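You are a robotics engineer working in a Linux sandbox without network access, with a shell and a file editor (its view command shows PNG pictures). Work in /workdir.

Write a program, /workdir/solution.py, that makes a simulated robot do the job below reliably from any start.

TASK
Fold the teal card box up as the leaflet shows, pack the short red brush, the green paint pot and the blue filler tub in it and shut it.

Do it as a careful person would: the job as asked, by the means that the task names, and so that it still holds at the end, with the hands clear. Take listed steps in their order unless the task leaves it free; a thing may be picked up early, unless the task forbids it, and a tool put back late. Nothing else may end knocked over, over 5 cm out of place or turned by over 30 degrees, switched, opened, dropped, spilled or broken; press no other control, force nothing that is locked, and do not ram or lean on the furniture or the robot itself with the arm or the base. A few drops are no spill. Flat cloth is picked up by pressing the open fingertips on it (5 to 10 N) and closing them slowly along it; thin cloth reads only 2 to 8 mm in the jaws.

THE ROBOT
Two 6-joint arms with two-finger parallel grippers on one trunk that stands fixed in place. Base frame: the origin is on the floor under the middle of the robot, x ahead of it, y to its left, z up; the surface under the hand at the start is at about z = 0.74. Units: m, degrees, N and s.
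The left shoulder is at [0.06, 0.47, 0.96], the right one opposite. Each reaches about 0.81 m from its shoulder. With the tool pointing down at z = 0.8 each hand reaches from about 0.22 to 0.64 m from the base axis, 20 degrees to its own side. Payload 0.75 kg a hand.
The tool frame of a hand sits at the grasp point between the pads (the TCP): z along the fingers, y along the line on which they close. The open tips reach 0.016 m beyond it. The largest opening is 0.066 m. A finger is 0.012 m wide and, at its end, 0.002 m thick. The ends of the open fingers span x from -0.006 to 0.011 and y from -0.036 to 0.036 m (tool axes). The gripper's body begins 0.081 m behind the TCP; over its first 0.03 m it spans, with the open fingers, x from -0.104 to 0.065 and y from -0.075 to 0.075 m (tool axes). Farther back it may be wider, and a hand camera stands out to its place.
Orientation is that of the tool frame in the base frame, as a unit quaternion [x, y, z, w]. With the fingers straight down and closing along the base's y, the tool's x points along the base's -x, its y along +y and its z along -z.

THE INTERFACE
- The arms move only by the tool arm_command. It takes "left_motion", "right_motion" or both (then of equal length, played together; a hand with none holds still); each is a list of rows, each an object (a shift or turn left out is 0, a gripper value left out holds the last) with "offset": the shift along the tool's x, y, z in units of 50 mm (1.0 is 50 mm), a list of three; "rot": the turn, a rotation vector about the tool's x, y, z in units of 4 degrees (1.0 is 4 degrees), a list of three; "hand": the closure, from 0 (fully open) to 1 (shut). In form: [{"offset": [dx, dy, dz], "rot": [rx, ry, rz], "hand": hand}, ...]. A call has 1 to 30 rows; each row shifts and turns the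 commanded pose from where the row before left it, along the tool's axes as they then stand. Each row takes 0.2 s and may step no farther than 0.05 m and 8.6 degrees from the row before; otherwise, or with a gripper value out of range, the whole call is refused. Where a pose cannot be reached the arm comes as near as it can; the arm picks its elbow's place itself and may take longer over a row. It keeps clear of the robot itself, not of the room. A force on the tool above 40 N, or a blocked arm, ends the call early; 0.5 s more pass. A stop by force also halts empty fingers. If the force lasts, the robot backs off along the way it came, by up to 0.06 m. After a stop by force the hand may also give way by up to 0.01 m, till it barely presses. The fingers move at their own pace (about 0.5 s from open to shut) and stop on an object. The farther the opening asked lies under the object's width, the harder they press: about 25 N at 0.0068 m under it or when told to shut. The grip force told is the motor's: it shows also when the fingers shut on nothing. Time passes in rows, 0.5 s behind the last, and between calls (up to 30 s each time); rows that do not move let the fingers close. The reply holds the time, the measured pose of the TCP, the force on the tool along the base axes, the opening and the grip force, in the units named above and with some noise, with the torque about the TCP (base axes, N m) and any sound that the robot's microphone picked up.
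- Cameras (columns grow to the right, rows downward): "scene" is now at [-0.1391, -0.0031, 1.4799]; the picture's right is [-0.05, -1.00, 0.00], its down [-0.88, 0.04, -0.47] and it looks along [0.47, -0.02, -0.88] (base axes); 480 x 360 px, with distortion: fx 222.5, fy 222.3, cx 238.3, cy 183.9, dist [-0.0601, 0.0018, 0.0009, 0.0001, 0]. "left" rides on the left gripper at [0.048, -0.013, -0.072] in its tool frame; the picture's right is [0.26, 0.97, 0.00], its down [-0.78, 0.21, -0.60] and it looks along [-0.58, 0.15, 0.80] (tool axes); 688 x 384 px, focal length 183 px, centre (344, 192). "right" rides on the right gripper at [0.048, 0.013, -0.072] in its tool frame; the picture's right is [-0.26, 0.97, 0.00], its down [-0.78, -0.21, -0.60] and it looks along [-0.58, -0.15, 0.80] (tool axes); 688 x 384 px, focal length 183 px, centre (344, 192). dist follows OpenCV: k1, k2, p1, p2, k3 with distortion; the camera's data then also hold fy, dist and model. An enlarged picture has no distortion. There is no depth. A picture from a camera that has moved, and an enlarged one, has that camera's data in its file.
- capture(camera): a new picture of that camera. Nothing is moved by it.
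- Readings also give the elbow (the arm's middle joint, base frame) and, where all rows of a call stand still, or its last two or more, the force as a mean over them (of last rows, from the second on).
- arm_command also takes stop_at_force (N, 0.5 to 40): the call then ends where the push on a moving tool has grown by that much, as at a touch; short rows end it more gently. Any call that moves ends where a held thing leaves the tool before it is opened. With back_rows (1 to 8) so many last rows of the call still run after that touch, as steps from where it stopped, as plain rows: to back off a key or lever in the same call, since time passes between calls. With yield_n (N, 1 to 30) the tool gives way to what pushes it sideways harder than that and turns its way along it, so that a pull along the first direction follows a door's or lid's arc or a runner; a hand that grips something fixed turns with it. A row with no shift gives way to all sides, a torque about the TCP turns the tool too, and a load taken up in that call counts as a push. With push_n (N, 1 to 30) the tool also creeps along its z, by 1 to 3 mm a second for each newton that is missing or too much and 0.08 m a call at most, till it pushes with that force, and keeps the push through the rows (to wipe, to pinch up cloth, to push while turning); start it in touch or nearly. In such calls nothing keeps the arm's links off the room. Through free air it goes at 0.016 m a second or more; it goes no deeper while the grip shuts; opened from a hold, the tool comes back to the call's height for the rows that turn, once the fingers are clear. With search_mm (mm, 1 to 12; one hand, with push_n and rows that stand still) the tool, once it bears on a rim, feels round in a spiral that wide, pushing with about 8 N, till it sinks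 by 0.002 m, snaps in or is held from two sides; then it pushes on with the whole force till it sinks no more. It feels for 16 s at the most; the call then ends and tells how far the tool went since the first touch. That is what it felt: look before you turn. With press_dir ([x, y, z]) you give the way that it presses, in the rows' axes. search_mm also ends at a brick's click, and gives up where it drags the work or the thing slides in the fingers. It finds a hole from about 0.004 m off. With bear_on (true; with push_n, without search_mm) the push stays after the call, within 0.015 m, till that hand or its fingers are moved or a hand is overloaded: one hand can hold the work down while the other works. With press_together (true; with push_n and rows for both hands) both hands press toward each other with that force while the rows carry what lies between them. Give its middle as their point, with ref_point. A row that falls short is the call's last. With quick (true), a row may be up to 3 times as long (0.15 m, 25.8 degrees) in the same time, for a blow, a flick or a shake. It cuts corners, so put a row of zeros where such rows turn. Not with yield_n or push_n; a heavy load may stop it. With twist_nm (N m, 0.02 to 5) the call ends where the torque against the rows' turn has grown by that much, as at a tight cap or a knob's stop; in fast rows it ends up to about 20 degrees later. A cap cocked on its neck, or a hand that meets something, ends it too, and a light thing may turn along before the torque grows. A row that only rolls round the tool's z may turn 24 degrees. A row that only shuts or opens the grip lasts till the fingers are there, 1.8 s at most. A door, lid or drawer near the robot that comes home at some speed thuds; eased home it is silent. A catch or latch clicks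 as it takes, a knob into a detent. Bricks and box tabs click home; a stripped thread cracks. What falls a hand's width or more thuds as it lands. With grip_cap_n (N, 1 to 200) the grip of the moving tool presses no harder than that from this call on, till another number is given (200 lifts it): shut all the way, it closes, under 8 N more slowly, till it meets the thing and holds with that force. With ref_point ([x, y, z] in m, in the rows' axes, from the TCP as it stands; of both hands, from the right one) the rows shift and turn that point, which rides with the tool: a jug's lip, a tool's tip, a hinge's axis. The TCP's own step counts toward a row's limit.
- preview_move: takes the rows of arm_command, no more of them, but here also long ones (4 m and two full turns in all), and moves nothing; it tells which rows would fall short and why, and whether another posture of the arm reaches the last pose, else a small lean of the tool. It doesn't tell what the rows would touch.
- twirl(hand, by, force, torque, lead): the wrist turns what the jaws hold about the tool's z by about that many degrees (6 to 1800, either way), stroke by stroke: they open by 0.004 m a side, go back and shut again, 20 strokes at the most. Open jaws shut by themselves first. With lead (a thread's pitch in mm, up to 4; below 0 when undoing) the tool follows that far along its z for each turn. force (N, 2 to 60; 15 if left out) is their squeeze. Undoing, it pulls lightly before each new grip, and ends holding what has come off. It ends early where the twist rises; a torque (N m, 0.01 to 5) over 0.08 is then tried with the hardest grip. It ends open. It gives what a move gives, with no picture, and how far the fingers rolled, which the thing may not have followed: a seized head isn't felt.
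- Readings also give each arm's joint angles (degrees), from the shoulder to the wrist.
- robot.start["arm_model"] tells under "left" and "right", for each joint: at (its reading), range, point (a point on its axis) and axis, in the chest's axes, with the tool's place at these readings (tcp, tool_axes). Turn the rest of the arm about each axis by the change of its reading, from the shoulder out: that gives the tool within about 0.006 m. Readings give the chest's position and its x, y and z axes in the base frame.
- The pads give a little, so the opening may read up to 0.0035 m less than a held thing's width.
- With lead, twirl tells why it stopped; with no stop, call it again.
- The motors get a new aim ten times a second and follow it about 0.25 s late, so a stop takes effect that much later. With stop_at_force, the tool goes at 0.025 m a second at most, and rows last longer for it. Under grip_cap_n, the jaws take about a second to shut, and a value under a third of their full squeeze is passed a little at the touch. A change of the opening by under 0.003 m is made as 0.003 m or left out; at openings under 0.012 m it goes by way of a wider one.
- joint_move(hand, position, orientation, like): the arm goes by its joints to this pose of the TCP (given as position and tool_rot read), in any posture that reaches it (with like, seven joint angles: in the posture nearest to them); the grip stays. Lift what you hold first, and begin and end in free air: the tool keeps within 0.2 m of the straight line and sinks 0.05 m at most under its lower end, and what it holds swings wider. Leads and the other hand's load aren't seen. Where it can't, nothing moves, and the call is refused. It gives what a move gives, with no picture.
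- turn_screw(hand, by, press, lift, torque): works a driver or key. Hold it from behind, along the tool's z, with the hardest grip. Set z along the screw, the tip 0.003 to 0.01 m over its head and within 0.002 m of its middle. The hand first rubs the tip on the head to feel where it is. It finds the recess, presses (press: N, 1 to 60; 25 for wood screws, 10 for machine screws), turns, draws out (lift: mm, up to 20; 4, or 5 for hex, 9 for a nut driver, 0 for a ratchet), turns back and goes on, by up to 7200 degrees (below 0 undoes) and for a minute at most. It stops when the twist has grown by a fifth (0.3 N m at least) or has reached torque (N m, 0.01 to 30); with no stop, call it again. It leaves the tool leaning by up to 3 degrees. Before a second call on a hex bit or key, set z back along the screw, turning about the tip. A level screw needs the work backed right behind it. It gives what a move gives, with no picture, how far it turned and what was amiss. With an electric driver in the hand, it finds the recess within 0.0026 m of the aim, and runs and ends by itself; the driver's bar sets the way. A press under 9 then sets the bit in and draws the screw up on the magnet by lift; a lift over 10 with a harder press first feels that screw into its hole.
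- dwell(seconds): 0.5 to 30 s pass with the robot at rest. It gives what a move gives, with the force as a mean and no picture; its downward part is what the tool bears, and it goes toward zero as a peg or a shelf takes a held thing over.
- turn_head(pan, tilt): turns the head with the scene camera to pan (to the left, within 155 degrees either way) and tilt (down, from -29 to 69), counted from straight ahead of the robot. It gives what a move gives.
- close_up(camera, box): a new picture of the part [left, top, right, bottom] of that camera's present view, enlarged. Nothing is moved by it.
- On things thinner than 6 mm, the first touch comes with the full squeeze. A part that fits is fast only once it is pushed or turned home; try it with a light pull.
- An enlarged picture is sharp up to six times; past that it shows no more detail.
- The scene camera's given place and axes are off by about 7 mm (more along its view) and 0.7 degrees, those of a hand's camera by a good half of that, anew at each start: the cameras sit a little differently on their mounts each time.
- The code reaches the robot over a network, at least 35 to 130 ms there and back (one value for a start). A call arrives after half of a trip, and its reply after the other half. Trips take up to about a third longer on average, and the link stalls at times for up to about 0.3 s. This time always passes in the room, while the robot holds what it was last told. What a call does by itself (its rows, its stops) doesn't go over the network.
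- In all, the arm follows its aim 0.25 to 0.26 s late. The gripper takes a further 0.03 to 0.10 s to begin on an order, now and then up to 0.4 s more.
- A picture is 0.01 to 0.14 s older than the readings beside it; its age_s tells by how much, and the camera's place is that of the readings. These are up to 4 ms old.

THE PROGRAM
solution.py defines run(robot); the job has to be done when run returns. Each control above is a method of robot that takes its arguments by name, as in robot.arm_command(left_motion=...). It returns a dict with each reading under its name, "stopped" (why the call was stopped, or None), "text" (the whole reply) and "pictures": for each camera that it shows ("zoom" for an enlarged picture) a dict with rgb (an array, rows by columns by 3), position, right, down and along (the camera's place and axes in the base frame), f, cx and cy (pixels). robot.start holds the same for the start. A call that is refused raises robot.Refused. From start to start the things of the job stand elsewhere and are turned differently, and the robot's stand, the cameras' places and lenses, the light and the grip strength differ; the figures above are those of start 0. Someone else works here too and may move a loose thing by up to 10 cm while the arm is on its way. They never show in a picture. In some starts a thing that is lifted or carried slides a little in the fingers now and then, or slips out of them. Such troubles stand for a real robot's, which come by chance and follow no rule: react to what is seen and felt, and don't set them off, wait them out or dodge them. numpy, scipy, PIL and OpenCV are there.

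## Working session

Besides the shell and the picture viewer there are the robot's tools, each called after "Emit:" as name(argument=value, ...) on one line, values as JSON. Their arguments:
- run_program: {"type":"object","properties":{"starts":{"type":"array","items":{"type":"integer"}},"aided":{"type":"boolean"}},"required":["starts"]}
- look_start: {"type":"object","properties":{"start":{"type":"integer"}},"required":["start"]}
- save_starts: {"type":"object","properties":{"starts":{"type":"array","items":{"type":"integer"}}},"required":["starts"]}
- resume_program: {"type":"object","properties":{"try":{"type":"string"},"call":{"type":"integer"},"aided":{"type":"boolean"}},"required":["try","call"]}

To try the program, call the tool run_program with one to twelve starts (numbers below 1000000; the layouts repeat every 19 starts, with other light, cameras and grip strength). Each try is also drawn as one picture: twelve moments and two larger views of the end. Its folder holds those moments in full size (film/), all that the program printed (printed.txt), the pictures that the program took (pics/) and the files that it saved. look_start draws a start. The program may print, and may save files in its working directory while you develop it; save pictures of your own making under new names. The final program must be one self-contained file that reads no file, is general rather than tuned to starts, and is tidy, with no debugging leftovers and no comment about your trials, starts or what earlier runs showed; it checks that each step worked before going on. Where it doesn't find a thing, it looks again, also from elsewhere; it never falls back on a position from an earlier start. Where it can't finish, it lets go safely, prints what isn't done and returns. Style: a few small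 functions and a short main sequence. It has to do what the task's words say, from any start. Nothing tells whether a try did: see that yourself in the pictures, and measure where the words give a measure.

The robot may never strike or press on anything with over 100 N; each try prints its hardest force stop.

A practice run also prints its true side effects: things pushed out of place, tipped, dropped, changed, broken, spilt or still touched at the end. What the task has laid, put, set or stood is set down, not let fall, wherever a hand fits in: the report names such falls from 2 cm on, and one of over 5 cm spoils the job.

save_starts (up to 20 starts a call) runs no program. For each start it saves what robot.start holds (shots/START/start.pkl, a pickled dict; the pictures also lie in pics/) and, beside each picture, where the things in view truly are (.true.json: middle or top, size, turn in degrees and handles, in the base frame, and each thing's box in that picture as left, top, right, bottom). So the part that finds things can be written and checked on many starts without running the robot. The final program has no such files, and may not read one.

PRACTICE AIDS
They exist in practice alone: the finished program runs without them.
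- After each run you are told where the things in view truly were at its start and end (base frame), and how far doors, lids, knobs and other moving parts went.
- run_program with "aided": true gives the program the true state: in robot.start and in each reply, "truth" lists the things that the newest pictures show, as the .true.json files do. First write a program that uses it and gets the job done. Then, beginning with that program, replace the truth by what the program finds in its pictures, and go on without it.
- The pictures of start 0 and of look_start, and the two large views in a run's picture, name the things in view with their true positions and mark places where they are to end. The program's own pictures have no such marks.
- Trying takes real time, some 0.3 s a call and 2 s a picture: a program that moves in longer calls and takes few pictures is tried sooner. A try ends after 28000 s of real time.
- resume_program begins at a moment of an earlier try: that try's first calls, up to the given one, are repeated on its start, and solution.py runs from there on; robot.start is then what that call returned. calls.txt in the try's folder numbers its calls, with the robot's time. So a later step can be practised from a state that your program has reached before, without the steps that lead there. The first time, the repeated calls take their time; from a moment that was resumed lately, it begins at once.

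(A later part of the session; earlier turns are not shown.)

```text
putting the green pot aside: the left hand cannot reach [555. -47. 750.]
putting the green pot aside: the left hand cannot reach [555. -46. 750.]
laying the blank ready: putting the green pot aside
putting the green pot aside: the left hand cannot reach [555. -47. 750.]
putting the green pot aside: the left hand cannot reach [555. -46. 750.]
putting the green pot aside: the left hand cannot reach [555. -46. 750.]
putting the green pot aside: the left hand cannot reach [555. -46. 750.]
putting the green pot aside: the left hand cannot reach [555. -47. 750.]
laying the blank ready: putting the green pot aside
putting the green pot aside: the left hand cannot reach [555. -47. 750.]
putting the green pot aside: the left hand cannot reach [555. -47. 750.]
putting the green pot aside: the left hand cannot reach [555. -47. 750.]
putting the green pot aside: the left hand cannot reach [557. -48. 761.]
putting the green pot aside: the left hand cannot reach [555. -47. 750.]
laying the blank ready: putting the green pot aside
putting the green pot aside: the left hand cannot reach [555. -46. 750.]
putting the green pot aside: the left hand cannot reach [555. -47. 750.]
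putting the green pot aside: the left hand cannot reach [555. -46. 750.]
putting the green pot aside: the left hand cannot reach [555. -46. 750.]
putting the green pot aside: the left hand cannot reach [555. -46. 750.]
laying the blank ready: putting the green pot aside
putting the green pot aside: the left hand cannot reach [555. -47. 750.]
putting the green pot aside: the left hand cannot reach [556. -48. 750.]
putting the green pot aside: the left hand cannot reach [555. -47. 750.]
putting the green pot aside: the left hand cannot reach [555. -46. 750.]
putting the green pot aside: the left hand cannot reach [556. -47. 750.]
laying the blank ready: putting the green pot aside
Not done: laying the blank ready, and all that comes after it.

start 249: the program ran to its end; ended at 1007 s after 492 calls; force stops 0; side effects: none; picture: runs/075_start249/film.png
truly, at the start (base frame, m): teal card box middle [0.371, -0.213, 0.741], turned -176.0 degrees; short red brush middle [0.313, 0.047, 0.748], turned -13.0 degrees; teal card box inside top [0.371, -0.214, 0.743], turned -176.0 degrees; green paint pot middle [0.49, -0.018, 0.757], turned 178.0 degrees; blue filler tub middle [0.442, 0.051, 0.754], turned -75.0 degrees; teal card box inner wall middle [0.36, -0.052, 0.741], turned to 0.0 degrees (shut 90.0, open 0.0); teal card box back wall middle [0.379, -0.322, 0.741], turned to -0.0 degrees (shut 90.0, open 0.0); teal card box wall top middle [0.362, -0.078, 0.741], turned to -0.0 degrees (shut 90.0, open 0.0); leaflet middle [0.651, 0.003, 0.873], turned -98.0 degrees; teal card box left back ear middle [0.487, -0.314, 0.741], turned to 0.0 degrees (shut 90.0, open 0.0); teal card box left side middle [0.48, -0.205, 0.741], turned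 to 0.0 degrees (shut 90.0, open 0.0); teal card box right back ear middle [0.27, -0.329, 0.741], turned to 0.0 degrees (shut 90.0, open 0.0); teal card box left front ear middle [0.472, -0.094, 0.741], turned to -0.0 degrees (shut 90.0, open 0.0); teal card box front wall middle [0.364, -0.104, 0.741], turned to -0.0 degrees (shut 90.0, open 0.0); teal card box lid middle [0.386, -0.425, 0.741], turned to 0.0 degrees (shut 90.0, open 0.0); teal card box right side middle [0.262, -0.22, 0.741], turned to 0.0 degrees (shut 90.0, open 0.0)
truly, at the end (base frame, m): teal card box middle [0.341, 0.001, 0.741], turned 174.0 degrees; green paint pot middle [0.306, 0.017, 0.76], turned -166.0 degrees; blue filler tub middle [0.377, 0.009, 0.757], turned -84.0 degrees; leaflet middle [0.626, -0.48, 0.873], turned 90.0 degrees; teal card box wall top middle [0.349, 0.084, 0.787], turned to 82.3 degrees (shut 90.0, open 0.0); teal card box back wall middle [0.333, -0.085, 0.764], turned to 90.5 degrees (shut 90.0, open 0.0); teal card box front wall middle [0.35, 0.087, 0.764], turned to 89.4 degrees (shut 90.0, open 0.0); teal card box right back ear middle [0.272, -0.076, 0.764], turned to 90.2 degrees (shut 90.0, open 0.0); teal card box inner wall middle [0.349, 0.08, 0.765], turned to 96.7 degrees (shut 90.0, open 0.0); teal card box lid flap middle [0.349, 0.077, 0.765], turned to 89.8 degrees (shut 90.0, open 0.0); teal card box lid middle [0.341, -0.004, 0.785], turned to 90.5 degrees (shut 90.0, open 0.0)
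truly, parts that move: teal card box inner wall turns from 90 (shut) to 0 (open) degrees: 0 at the start, 0 to 107.9 on the way, 96.7 at the end; teal card box back wall turns from 90 (shut) to 0 (open) degrees: -0 at the start, -0.6 to 90.6 on the way, 90.5 at the end; teal card box wall top turns from 90 (shut) to 0 (open) degrees: -0 at the start, -0 to 98.5 on the way, 82.3 at the end; teal card box left back ear turns from 90 (shut) to 0 (open) degrees: 0 at the start, -46.4 to 150.5 on the way, 90 at the end; teal card box left side turns from 90 (shut) to 0 (open) degrees: 0 at the start, 0 to 151.3 on the way, 89.6 at the end; teal card box right back ear turns from 90 (shut) to 0 (open) degrees: 0 at the start, -27.9 to 149.1 on the way, 90.2 at the end; teal card box left front ear turns from 90 (shut) to 0 (open) degrees: -0 at the start, -46.4 to 146.1 on the way, 89.6 at the end; teal card box front wall turns from 90 (shut) to 0 (open) degrees: -0 at the start, -0.1 to 90.6 on the way, 89.4 at the end
The box is folded, packed and shut.

start 250: the program ran to its end; ended at 1011 s after 483 calls; force stops 0; side effects: none; picture: runs/075_start250/film.png
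truly, at the start (base frame, m): teal card box middle [0.482, -0.206, 0.741], turned 152.0 degrees; short red brush middle [0.455, 0.165, 0.748], turned 23.0 degrees; teal card box inside top [0.481, -0.207, 0.743], turned 152.0 degrees; green paint pot middle [0.558, 0.084, 0.757], turned 127.0 degrees; blue filler tub middle [0.55, 0.297, 0.754], turned -21.0 degrees; teal card box right side middle [0.385, -0.155, 0.741], turned to 0.0 degrees (shut 90.0, open 0.0); teal card box right front ear middle [0.437, -0.056, 0.741], turned to -0.0 degrees (shut 90.0, open 0.0); teal card box right back ear middle [0.335, -0.252, 0.741], turned to 0.0 degrees (shut 90.0, open 0.0); teal card box front wall middle [0.533, -0.109, 0.741], turned to -0.0 degrees (shut 90.0, open 0.0); teal card box wall top middle [0.545, -0.086, 0.741], turned to -0.0 degrees (shut 90.0, open 0.0); teal card box back wall middle [0.431, -0.303, 0.741], turned to -0.0 degrees (shut 90.0, open 0.0); teal card box inner wall middle [0.556, -0.064, 0.741], turned to 0.0 degrees (shut 90.0, open 0.0); teal card box right lid wing middle [0.293, -0.351, 0.741], turned to 0.0 degrees (shut 90.0, open 0.0); teal card box left side middle [0.578, -0.257, 0.741], turned to 0.0 degrees (shut 90.0, open 0.0); teal card box lid middle [0.383, -0.395, 0.741], turned to 0.0 degrees (shut 90.0, open 0.0); teal card box left front ear middle [0.63, -0.158, 0.741], turned to -0.0 degrees (shut 90.0, open 0.0)
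truly, at the end (base frame, m): teal card box middle [0.375, -0.021, 0.741], turned 170.0 degrees; teal card box inside top [0.375, -0.023, 0.743], turned 170.0 degrees; green paint pot middle [0.341, 0.001, 0.76], turned 115.0 degrees; blue filler tub middle [0.409, -0.014, 0.757], turned -33.0 degrees; teal card box back wall middle [0.36, -0.106, 0.764], turned to 90.6 degrees (shut 90.0, open 0.0); teal card box right back ear middle [0.3, -0.092, 0.764], turned to 90.0 degrees (shut 90.0, open 0.0); teal card box wall top middle [0.391, 0.061, 0.787], turned to 81.4 degrees (shut 90.0, open 0.0); teal card box front wall middle [0.391, 0.064, 0.764], turned to 89.4 degrees (shut 90.0, open 0.0); teal card box inner wall middle [0.39, 0.057, 0.765], turned to 97.5 degrees (shut 90.0, open 0.0); teal card box lid flap middle [0.389, 0.054, 0.762], turned to 88.6 degrees (shut 90.0, open 0.0); teal card box lid middle [0.375, -0.026, 0.783], turned to 91.8 degrees (shut 90.0, open 0.0)
truly, parts that move: teal card box right side turns from 90 (shut) to 0 (open) degrees: 0 at the start, 0 to 144.9 on the way, 88.8 at the end; teal card box right front ear turns from 90 (shut) to 0 (open) degrees: -0 at the start, -24.7 to 147.5 on the way, 89.6 at the end; teal card box right back ear turns from 90 (shut) to 0 (open) degrees: 0 at the start, -24.6 to 147.8 on the way, 90 at the end; teal card box front wall turns from 90 (shut) to 0 (open) degrees: -0 at the start, -0.1 to 90.6 on the way, 89.4 at the end; teal card box wall top turns from 90 (shut) to 0 (open) degrees: -0 at the start, -0 to 98.6 on the way, 81.4 at the end; teal card box back wall turns from 90 (shut) to 0 (open) degrees: -0 at the start, -0.3 to 90.6 on the way, 90.6 at the end; teal card box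 inner wall turns from 90 (shut) to 0 (open) degrees: 0 at the start, 0 to 108.1 on the way, 97.5 at the end; teal card box right lid wing turns from 90 (shut) to 0 (open) degrees: 0 at the start, 0 to 116.8 on the way, 86.6 at the end
The box is folded, packed and shut.

start 251: the program ran to its end; ended at 948 s after 466 calls; force stops 0; side effects: none; picture: runs/075_start251/film.png
truly, at the start (base frame, m): teal card box middle [0.339, -0.049, 0.741], turned 148.0 degrees; short red brush middle [0.298, 0.301, 0.748], turned -28.0 degrees; teal card box inside top [0.338, -0.05, 0.743], turned 148.0 degrees; green paint pot middle [0.284, 0.169, 0.757], turned 60.0 degrees; blue filler tub middle [0.436, 0.267, 0.754], turned -103.0 degrees; teal card box right side middle [0.247, 0.01, 0.741], turned to 0.0 degrees (shut 90.0, open 0.0); teal card box right front ear middle [0.307, 0.104, 0.741], turned to -0.0 degrees (shut 90.0, open 0.0); teal card box front wall middle [0.397, 0.044, 0.741], turned to -0.0 degrees (shut 90.0, open 0.0); teal card box right back ear middle [0.189, -0.082, 0.741], turned to 0.0 degrees (shut 90.0, open 0.0); teal card box wall top middle [0.411, 0.066, 0.741], turned to -0.0 degrees (shut 90.0, open 0.0); teal card box back wall middle [0.281, -0.141, 0.741], turned to -0.0 degrees (shut 90.0, open 0.0); teal card box inner wall middle [0.425, 0.087, 0.741], turned to 0.0 degrees (shut 90.0, open 0.0); teal card box left side middle [0.431, -0.107, 0.741], turned to 0.0 degrees (shut 90.0, open 0.0); teal card box left front ear middle [0.491, -0.013, 0.741], turned to -0.0 degrees (shut 90.0, open 0.0); teal card box left back ear middle [0.373, -0.199, 0.741], turned to 0.0 degrees (shut 90.0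, open 0.0); teal card box right lid wing middle [0.139, -0.178, 0.741], turned to 0.0 degrees (shut 90.0, open 0.0)
truly, at the end (base frame, m): teal card box middle [0.342, -0.019, 0.741], turned 170.0 degrees; short red brush middle [0.332, -0.065, 0.751], turned -12.0 degrees; teal card box inside top [0.341, -0.021, 0.743], turned 170.0 degrees; green paint pot middle [0.31, 0.003, 0.76], turned 48.0 degrees; teal card box back wall middle [0.326, -0.104, 0.764], turned to 90.5 degrees (shut 90.0, open 0.0); leaflet middle [0.626, -0.33, 0.873], turned 90.0 degrees; teal card box wall top middle [0.357, 0.063, 0.787], turned to 82.5 degrees (shut 90.0, open 0.0); teal card box front wall middle [0.357, 0.067, 0.764], turned to 89.4 degrees (shut 90.0, open 0.0); teal card box inner wall middle [0.356, 0.06, 0.765], turned to 96.5 degrees (shut 90.0, open 0.0); teal card box lid flap middle [0.355, 0.056, 0.762], turned to 88.6 degrees (shut 90.0, open 0.0); teal card box lid middle [0.341, -0.023, 0.783], turned to 91.8 degrees (shut 90.0, open 0.0); teal card box left lid wing middle [0.423, -0.036, 0.766], turned to 87.6 degrees (shut 90.0, open 0.0); teal card box left side middle [0.427, -0.034, 0.764], turned to 89.4 degrees (shut 90.0, open 0.0)
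truly, parts that move: teal card box right side turns from 90 (shut) to 0 (open) degrees: 0 at the start, 0 to 155 on the way, 90 at the end; teal card box right front ear turns from 90 (shut) to 0 (open) degrees: -0 at the start, -60.2 to 153.2 on the way, 89.6 at the end; teal card box front wall turns from 90 (shut) to 0 (open) degrees: -0 at the start, -0.1 to 90.5 on the way, 89.4 at the end; teal card box right back ear turns from 90 (shut) to 0 (open) degrees: 0 at the start, -60.2 to 151.2 on the way, 90.1 at the end; teal card box wall top turns from 90 (shut) to 0 (open) degrees: -0 at the start, -0 to 98.6 on the way, 82.5 at the end; teal card box back wall turns from 90 (shut) to 0 (open) degrees: -0 at the start, -0.6 to 90.6 on the way, 90.5 at the end; teal card box inner wall turns from 90 (shut) to 0 (open) degrees: 0 at the start, 0 to 109.6 on the way, 96.5 at the end; teal card box left side turns from 90 (shut) to 0 (open) degrees: 0 at the start, 0 to 148.5 on the way, 89.4 at the end
The box is folded, packed and shut.

start 252: the program ran to its end; ended at 1012 s after 490 calls; force stops 0; side effects: none; picture: runs/075_start252/film.png
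truly, at the start (base frame, m): teal card box middle [0.285, -0.249, 0.741], turned 161.0 degrees; short red brush middle [0.331, 0.039, 0.748], turned 95.0 degrees; teal card box inside top [0.285, -0.25, 0.743], turned 161.0 degrees; green paint pot middle [0.342, 0.218, 0.757], turned 57.0 degrees; blue filler tub middle [0.415, 0.049, 0.754], turned 125.0 degrees; teal card box inner wall middle [0.338, -0.097, 0.741], turned to 0.0 degrees (shut 90.0, open 0.0); teal card box wall top middle [0.329, -0.121, 0.741], turned to -0.0 degrees (shut 90.0, open 0.0); teal card box left side middle [0.388, -0.284, 0.741], turned to 0.0 degrees (shut 90.0, open 0.0); leaflet middle [0.606, -0.036, 0.873], turned -91.0 degrees; teal card box left front ear middle [0.425, -0.179, 0.741], turned to -0.0 degrees (shut 90.0, open 0.0); teal card box front wall middle [0.321, -0.145, 0.741], turned to -0.0 degrees (shut 90.0, open 0.0); teal card box right front ear middle [0.219, -0.107, 0.741], turned to -0.0 degrees (shut 90.0, open 0.0); teal card box left back ear middle [0.353, -0.387, 0.741], turned to 0.0 degrees (shut 90.0, open 0.0); teal card box back wall middle [0.25, -0.352, 0.741], turned to -0.0 degrees (shut 90.0, open 0.0); teal card box left lid wing middle [0.308, -0.485, 0.741], turned to 0.0 degrees (shut 90.0, open 0.0); teal card box lid middle [0.216, -0.45, 0.741], turned to 0.0 degrees (shut 90.0, open 0.0)
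truly, at the end (base frame, m): teal card box middle [0.336, 0.005, 0.741], turned 173.0 degrees; short red brush middle [0.329, -0.039, 0.751], turned 173.0 degrees; teal card box inside top [0.335, 0.003, 0.743], turned 173.0 degrees; green paint pot middle [0.294, 0.023, 0.76], turned 48.0 degrees; leaflet middle [0.578, -0.53, 0.873], turned 90.0 degrees; teal card box wall top middle [0.346, 0.088, 0.787], turned to 81.8 degrees (shut 90.0, open 0.0); teal card box front wall middle [0.346, 0.091, 0.764], turned to 89.4 degrees (shut 90.0, open 0.0); teal card box back wall middle [0.325, -0.081, 0.764], turned to 90.5 degrees (shut 90.0, open 0.0); teal card box inner wall middle [0.346, 0.084, 0.765], turned to 97.2 degrees (shut 90.0, open 0.0); teal card box lid flap middle [0.345, 0.081, 0.763], turned to 89.2 degrees (shut 90.0, open 0.0); teal card box right back ear middle [0.265, -0.07, 0.764], turned to 90.0 degrees (shut 90.0, open 0.0); teal card box right side middle [0.25, 0.016, 0.764], turned to 89.3 degrees (shut 90.0, open 0.0); teal card box right lid wing middle [0.253, 0.013, 0.767], turned to 87.5 degrees (shut 90.0, open 0.0); teal card box lid middle [0.335, 0.001, 0.784], turned to 91.2 degrees (shut 90.0, open 0.0)
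truly, parts that move: teal card box inner wall turns from 90 (shut) to 0 (open) degrees: 0 at the start, 0 to 107.9 on the way, 97.2 at the end; teal card box wall top turns from 90 (shut) to 0 (open) degrees: -0 at the start, -0 to 98.5 on the way, 81.8 at the end; teal card box left side turns from 90 (shut) to 0 (open) degrees: 0 at the start, 0 to 146.8 on the way, 89.3 at the end; teal card box left front ear turns from 90 (shut) to 0 (open) degrees: -0 at the start, -28.7 to 146.7 on the way, 89.6 at the end; teal card box front wall turns from 90 (shut) to 0 (open) degrees: -0 at the start, -0 to 90.6 on the way, 89.4 at the end; teal card box right front ear turns from 90 (shut) to 0 (open) degrees: -0 at the start, -31.6 to 150.6 on the way, 89.6 at the end; teal card box left back ear turns from 90 (shut) to 0 (open) degrees: 0 at the start, -28.7 to 150.1 on the way, 90 at the end; teal card box back wall turns from 90 (shut) to 0 (open) degrees: -0 at the start, -0.3 to 90.6 on the way, 90.5 at the end
The box is folded, packed and shut.

start 253: the program ran to its end; ended at 1003 s after 504 calls; force stops 0; side effects: none; picture: runs/075_start253/film.png
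truly, at the start (base frame, m): teal card box middle [0.381, -0.209, 0.741], turned -172.0 degrees; short red brush middle [0.418, 0.025, 0.748], turned -34.0 degrees; teal card box inside top [0.382, -0.21, 0.743], turned -172.0 degrees; green paint pot middle [0.315, 0.193, 0.757], turned 33.0 degrees; blue filler tub middle [0.469, 0.218, 0.754], turned -37.0 degrees; teal card box front wall middle [0.366, -0.1, 0.741], turned to -0.0 degrees (shut 90.0, open 0.0); teal card box right front ear middle [0.258, -0.113, 0.741], turned to -0.0 degrees (shut 90.0, open 0.0); teal card box wall top middle [0.363, -0.075, 0.741], turned to -0.0 degrees (shut 90.0, open 0.0); teal card box right side middle [0.273, -0.224, 0.741], turned to 0.0 degrees (shut 90.0, open 0.0); teal card box inner wall middle [0.359, -0.05, 0.741], turned to 0.0 degrees (shut 90.0, open 0.0); teal card box left front ear middle [0.474, -0.083, 0.741], turned to -0.0 degrees (shut 90.0, open 0.0); teal card box left side middle [0.489, -0.194, 0.741], turned to 0.0 degrees (shut 90.0, open 0.0); teal card box back wall middle [0.396, -0.317, 0.741], turned to -0.0 degrees (shut 90.0, open 0.0); teal card box right back ear middle [0.288, -0.331, 0.741], turned to 0.0 degrees (shut 90.0, open 0.0); teal card box left back ear middle [0.504, -0.301, 0.741], turned to 0.0 degrees (shut 90.0, open 0.0); teal card box lid middle [0.411, -0.42, 0.741], turned to 0.0 degrees (shut 90.0, open 0.0)
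truly, at the end (base frame, m): teal card box middle [0.324, 0.013, 0.741], turned 176.0 degrees; teal card box inside top [0.324, 0.012, 0.743], turned 176.0 degrees; green paint pot middle [0.288, 0.028, 0.76], turned 28.0 degrees; teal card box wall top middle [0.331, 0.097, 0.787], turned to 82.3 degrees (shut 90.0, open 0.0); teal card box front wall middle [0.331, 0.1, 0.764], turned to 89.4 degrees (shut 90.0, open 0.0); teal card box inner wall middle [0.33, 0.093, 0.765], turned to 96.7 degrees (shut 90.0, open 0.0); teal card box lid flap middle [0.33, 0.09, 0.763], turned to 89.1 degrees (shut 90.0, open 0.0); teal card box back wall middle [0.317, -0.073, 0.764], turned to 90.5 degrees (shut 90.0, open 0.0); teal card box right back ear middle [0.257, -0.065, 0.764], turned to 90.1 degrees (shut 90.0, open 0.0); leaflet middle [0.676, -0.48, 0.873], turned 90.0 degrees; teal card box lid middle [0.324, 0.009, 0.784], turned to 91.3 degrees (shut 90.0, open 0.0); teal card box right side middle [0.238, 0.02, 0.764], turned to 89.8 degrees (shut 90.0, open 0.0); teal card box right lid wing middle [0.241, 0.018, 0.766], turned to 87.6 degrees (shut 90.0, open 0.0)
truly, parts that move: teal card box front wall turns from 90 (shut) to 0 (open) degrees: -0 at the start, -0.1 to 90.5 on the way, 89.4 at the end; teal card box right front ear turns from 90 (shut) to 0 (open) degrees: -0 at the start, -46.7 to 149.9 on the way, 89.6 at the end; teal card box wall top turns from 90 (shut) to 0 (open) degrees: -0 at the start, -0 to 98.2 on the way, 82.3 at the end; teal card box right side turns from 90 (shut) to 0 (open) degrees: 0 at the start, 0 to 151.1 on the way, 89.8 at the end; teal card box inner wall turns from 90 (shut) to 0 (open) degrees: 0 at the start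, 0 to 108.3 on the way, 96.7 at the end; teal card box left front ear turns from 90 (shut) to 0 (open) degrees: -0 at the start, -27.9 to 145.2 on the way, 89.6 at the end; teal card box left side turns from 90 (shut) to 0 (open) degrees: 0 at the start, 0 to 146.6 on the way, 89.3 at the end; teal card box back wall turns from 90 (shut) to 0 (open) degrees: -0 at the start, -0.7 to 90.6 on the way, 90.5 at the end
The box is folded, packed and shut.

start 254: the program ran to its end; ended at 980 s after 481 calls; force stops 0; side effects: none; picture: runs/075_start254/film.png
truly, at the start (base frame, m): teal card box middle [0.323, -0.21, 0.741], turned -164.0 degrees; short red brush middle [0.359, 0.228, 0.748], turned 42.0 degrees; teal card box inside top [0.324, -0.211, 0.743], turned -164.0 degrees; green paint pot middle [0.399, 0.072, 0.757], turned 161.0 degrees; blue filler tub middle [0.319, 0.057, 0.754], turned -85.0 degrees; teal card box front wall middle [0.294, -0.104, 0.741], turned to -0.0 degrees (shut 90.0, open 0.0); teal card box wall top middle [0.287, -0.079, 0.741], turned to -0.0 degrees (shut 90.0, open 0.0); teal card box inner wall middle [0.28, -0.055, 0.741], turned to 0.0 degrees (shut 90.0, open 0.0); teal card box left front ear middle [0.398, -0.073, 0.741], turned to -0.0 degrees (shut 90.0, open 0.0); teal card box left side middle [0.428, -0.18, 0.741], turned to 0.0 degrees (shut 90.0, open 0.0); teal card box right front ear middle [0.188, -0.131, 0.741], turned to -0.0 degrees (shut 90.0, open 0.0); teal card box right side middle [0.218, -0.239, 0.741], turned to 0.0 degrees (shut 90.0, open 0.0); teal card box back wall middle [0.353, -0.315, 0.741], turned to -0.0 degrees (shut 90.0, open 0.0); leaflet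 middle [0.619, 0.025, 0.873], turned -87.0 degrees; teal card box left back ear middle [0.457, -0.285, 0.741], turned to 0.0 degrees (shut 90.0, open 0.0); teal card box right back ear middle [0.247, -0.343, 0.741], turned to 0.0 degrees (shut 90.0, open 0.0)
truly, at the end (base frame, m): teal card box middle [0.333, -0.025, 0.741], turned 170.0 degrees; teal card box inside top [0.333, -0.027, 0.743], turned 170.0 degrees; green paint pot middle [0.299, -0.005, 0.76], turned 151.0 degrees; teal card box back wall middle [0.318, -0.11, 0.764], turned to 90.5 degrees (shut 90.0, open 0.0); leaflet middle [0.626, -0.48, 0.873], turned 90.0 degrees; teal card box wall top middle [0.349, 0.057, 0.787], turned to 83.5 degrees (shut 90.0, open 0.0); teal card box front wall middle [0.349, 0.06, 0.764], turned to 89.4 degrees (shut 90.0, open 0.0); teal card box inner wall middle [0.348, 0.053, 0.765], turned to 95.5 degrees (shut 90.0, open 0.0); teal card box lid flap middle [0.347, 0.05, 0.762], turned to 88.6 degrees (shut 90.0, open 0.0); teal card box lid middle [0.333, -0.03, 0.783], turned to 91.7 degrees (shut 90.0, open 0.0); teal card box left lid wing middle [0.414, -0.042, 0.766], turned to 87.6 degrees (shut 90.0, open 0.0); teal card box left side middle [0.419, -0.041, 0.764], turned to 89.3 degrees (shut 90.0, open 0.0); teal card box right lid wing middle [0.252, -0.012, 0.766], turned to 87.6 degrees (shut 90.0, open 0.0); teal card box right side middle [0.248, -0.009, 0.764], turned to 89.3 degrees (shut 90.0, open 0.0)
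truly, parts that move: teal card box front wall turns from 90 (shut) to 0 (open) degrees: -0 at the start, -0.1 to 90.6 on the way, 89.4 at the end; teal card box wall top turns from 90 (shut) to 0 (open) degrees: -0 at the start, -0 to 98.4 on the way, 83.5 at the end; teal card box inner wall turns from 90 (shut) to 0 (open) degrees: 0 at the start, 0 to 108.4 on the way, 95.5 at the end; teal card box left front ear turns from 90 (shut) to 0 (open) degrees: -0 at the start, -51.4 to 147.2 on the way, 89.6 at the end; teal card box left side turns from 90 (shut) to 0 (open) degrees: 0 at the start, 0 to 152.9 on the way, 89.3 at the end; teal card box right front ear turns from 90 (shut) to 0 (open) degrees: -0 at the start, -29.9 to 148.6 on the way, 89.6 at the end; teal card box right side turns from 90 (shut) to 0 (open) degrees: 0 at the start, 0 to 147.1 on the way, 89.3 at the end; teal card box back wall turns from 90 (shut) to 0 (open) degrees: -0 at the start, -0.6 to 90.6 on the way, 90.5 at the end
The box is folded, packed and shut.
```

```bash
cd /workdir && cat src/g_job.py
```

```text
# ---------------------------------------------------------------- the job

# Where the box stands for a step: the least x, the least distance from the table's near edge, y and yaw.
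STATIONS = {'far side': (322, 85, -70, -5), 'near side': (397, 148, -70, -5), 'front': (355, 90, -25, -5),
            'back': (357, 90, 10, 0), 'far wing': (330, 85, 85, 0), 'near wing': (384, 135, 95, 0),
            'flap': (335, 85, 95, 0), 'packing': (345, 88, 10, 0), 'lid': (335, 72, -42, -14)}

# How a panel is folded up from the table: the left hand's pin, the side of the right hand's camera, that hand's place
# along the crease, its tilts for prying and for folding, the sweep, the angle to rest at, and the least that will do.
FOLDS = {'far side': ((-15, -5, 33), -Y, -58, (24, 17), (12, 20, 10), 88, 82),
         'near side': ((25, 55, 33), -Y, -2, (20, 9), (12, 20, 10), 88, 82),
         'far wing': ((0, -200, 34), -Y, -48, (22, 17), (10, 14, 4), 62, 45),
         'near wing': ((10, -198, 33), -Y, 48, (18, 8), (10, 14, 4), 62, 45),
         'flap': ((13, -178, 30), -X, 0, (-20, 0), (10, 20, 10), 86, 72)}

# Postures over the blank in which the hands' cameras are used: u, v, height, lean, nod and yaw.
VIEWS = [(0, 30, 70, 25, 10, 0), (0, 50, 90, 20, 10, -70), (0, 30, 60, 0, 0, 0), (40, 30, 90, 20, 0, 70),
         (0, 20, 90, 10, -20, 0)]


class Job(Hands):
    def station(self, name):
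        """Where a step is done; a near panel that is to be lifted ends either well on the table or well past its edge."""
        least, margin, y, yaw = STATIONS[name]
        overhangs = margin > 100 and least < self.near + margin - 32
        return on_table(least if overhangs else max(least, self.near + margin), y, yaw)

    def bring(self, name):
        """Move the box to a station, by a wall if it has one."""
        to = self.station(name)
        for reach, swing in (12, 4), (16, 6), (20, 7), (25, 8), (25, 8):
            self.look()
            if self.box.is_at(to, reach, swing) and self.box.T[0, 3] > to[0, 3] - 0.6 * reach:
                return
            if self.box.angle['front wall'] > 80:
                self.slide(self.grip_front(), to)
            elif self.box.angle['near side'] > 80:
                self.slide(self.grip_wall(self.R, 'near side', -Y), to)
            else:
                self.fetch(to)
            self.clear_hands()
        raise Trouble('the box has not come along')

    def in_the_way(self, thing, T, margin=0):
        """Whether a thing stands where the box comes to be, or the hand that works at its front."""
        (x, y), radius = thing.spine(T).T, thing.width / 2 + margin
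        in_lane = abs(x - self.station('front')[0, 3] - 12) < 30 + radius
        return (y - radius < 196 + 1.3 * thing.height * in_lane).any()

    def parking(self, thing, slot, nod):
        """The free place out of the way that is nearest to a slot."""
        def free(T):
            spine, radius, others = thing.spine(T), thing.width / 2, [other for other in self.things if other is not thing]
            gaps = [(spine[:, None] - other.spine(other.T)) / (np.array([18, 31]) + radius + other.width / 2)
                    for other in others]
            gaps += [(spine - other.low_parts(other.T)) / (radius + 18) for other in others if other.long]
            return (spine[0, 0] - radius > self.near + 12 and T[1, 3] + radius < self.left - 12
                    and min(np.linalg.norm(gap, axis=-1).min() for gap in gaps) > 1 and not self.in_the_way(thing, T, 6))
        places = [on_table(x, y) for x in np.arange(max(274, 258 + 1.5 * nod), self.near + 300, 6) for y in range(200, 440, 6)]
        for T in sorted(places, key=lambda T: (T[0, 3] > self.near + 260, distance(T, slot))):
            if free(T):
                return T
        raise Trouble(f'there is no room for the {thing.name}')

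    def park(self, thing):
        def act():
            slot = on_table(max(374, self.near + 142) + 2.8 * thing.place[0], min(self.left - 40, 265))
            T, nod = self.reach_for(thing, slot[0, 3])
            self.carry(thing, T, nod, self.parking(thing, slot, nod))

        def done():
            self.find(*self.things)
            return not self.in_the_way(thing, thing.T)
        self.ensure(f'putting the {thing.name} aside', act, done)

    def prepare(self, station):
        """Put aside what is in the way, and bring the box to a station."""
        self.find(*self.things)
        for _ in range(6):
            blocking = [thing for thing in self.things if self.in_the_way(thing, thing.T)]
            if blocking:
                self.park(max(blocking, key=lambda thing: (max(thing.T[1, 3], 150), -thing.place[0])))
        self.bring(station)

    def get_ready(self):
        def again():
            self.prepare('far side')
            self.calibrate(VIEWS[1:] + VIEWS[:1], 6)
        self.get_bearings()
        self.ensure('locating the hands', lambda: self.calibrate(VIEWS, 2), lambda: self.L.views and self.R.views)
        self.ensure('laying the blank ready', again, lambda: min(len(self.L.views), len(self.R.views)) >= 4)

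    def fold(self, name):
        """Fold a panel up from the table."""
        pin, camera, along, (prying, folding), sweep, wanted, least = FOLDS[name]
        top, pushes = wanted / 0.665 + 11, cycle((13, 14, 16))

        def act():
            nonlocal top
            self.prepare(name)
            holder, bent, fork = self.pin(self.L, *pin), self.box.angle[name], Fork(self.box, name, camera, along, folding)
            if bent < 30:
                self.break_in(holder, self.R, Fork(self.box, name, camera, along, prying), next(pushes))
            else:
                self.R.travel(fork.at(extent(name) + 8, 25, 0, 60).T, 60)
            if bent > wanted - 25:
                top = min(top + (wanted - bent) / 0.665, 162)
            self.sweep(holder, self.R, fork, top, *sweep)

        def done():
            if self.inspect(*family(name)) < 45 or 'wing' in name:
                self.R.travel(Fork(self.box, name, camera, 0, 10).at(45, 70, 0, 66).T, 66)
                measure(self.R.picture(), self.box, name, range(0, 94, 3), 0)
                self.measured([name])  #dev
                self.clear_hands()
            return self.box.angle[name] >= least
        self.ensure(f'folding the {name} up', act, done, 9)

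    def fold_ears(self, end):
        ears = [f'{where} {end} ear' for where in (FAR, NEAR)]

        def unfolded():
            return [ear for ear in ears if self.box.angle[ear] < 72]

        def act():
            self.prepare(end)
            if end == 'front':
                self.pin(self.R, 0, -66, 28, 20, 40)
            else:
                self.L.follow([self.grip_front().step()])
            for ear in unfolded():
                self.glance()
                self.fold_ear(*((self.L, ear, 46) if end == 'front' else (self.R, ear, 40)))

        def done():
            self.inspect(*ears)
            return not unfolded()
        self.ensure(f'folding the {end} ears in', act, done)

    def fold_front(self):
        def lift():
            self.prepare('front')
            fork = Fork(self.box, 'front wall', -X)
            self.L.travel(fork.at(111, 40, 40, 62).T, 62)
            self.slip_under(self.grip_wall(self.R, 'near side', -Y), self.L, fork, 97, 8, about((100, 0, 0), Y, 9))
            self.R.withdraw()
            self.stand_up(self.pin(self.R, 0, -66, 28, 20, 40), self.L, fork, 97, 12, 3, 90, 38)

        def roll():
            self.prepare('front')
            holder, fork = self.pin(self.R, 0, -66, 28, 20, 40), Fork(self.box, 'front wall', -X, finger=-1)
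            self.roll_over(holder, self.L, fork)
            self.click_home(holder, self.L, fork)
        self.ensure('raising the front wall', lift, lambda: self.inspect('front wall') >= 25)
        self.ensure('rolling the front wall over the ears', roll, lambda: self.inspect('front wall') >= 82)

    def raise_back(self):
        def act():
            self.prepare('packing')
            grip, fork = self.grip_front(), Fork(self.box, 'back wall', -X)
            self.slip_under(grip, self.R, fork, 210, 14, about((0, 88, 0), -X, 5.3))
            self.stand_up(grip, self.R, fork, 210, 18, 8, 98, 55)
        self.ensure('raising the back wall', act, lambda: self.inspect_lid() >= 30)

    def pack(self, thing):
        def place():
            return self.box.T @ pose((*thing.place, CARD))

        def act():
            self.bring('packing')
            self.find(*self.things)
            self.carry(thing, *self.reach_for(thing, 0), place())

        def done():
            self.look()
            self.find(thing)
            return thing.set_down and distance(thing.T, place()) < 14
        thing.set_down = False
        self.ensure(f'packing the {thing.name}', act, done)

    def shut(self):
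        def act():
            if self.box.angle['lid'] < 45:
                grip = self.grip_wall(self.L, 'far side', -Y, 0, 30, 46, -30)
                self.slide(grip, self.station('lid'))
                self.glance(30)
                self.swing_lid(grip)
                self.tuck_wings()
            else:
                self.R.travel(self.astride(self.R, 90, self.box.angle['lid'] - 10, 100, 36).T, 66, height=150)
            self.tuck_flap()

        def done():
            self.robot.dwell(seconds=10)
            return self.inspect_lid() >= 176
        self.ensure('shutting the lid', act, done, 3)


def work(job):
    job.get_ready()
    job.fold('far side')
    job.fold('near side')
    job.fold_ears('front')
    job.fold_front()
    job.fold_ears('back')
    for name in 'far wing', 'near wing', 'flap':
        job.fold(name)
    job.raise_back()
    for thing in job.things:
        job.pack(thing)
    job.shut()


def run(robot):
    job = Job(robot)
    try:
        work(job)
    except (Trouble, robot.Refused) as trouble:
        with suppress(Trouble, robot.Refused):
            job.clear_hands()
        print(f'Not done: {trouble}, and all that comes after it.')
    else:
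        print('The box is folded, packed and shut.')
```

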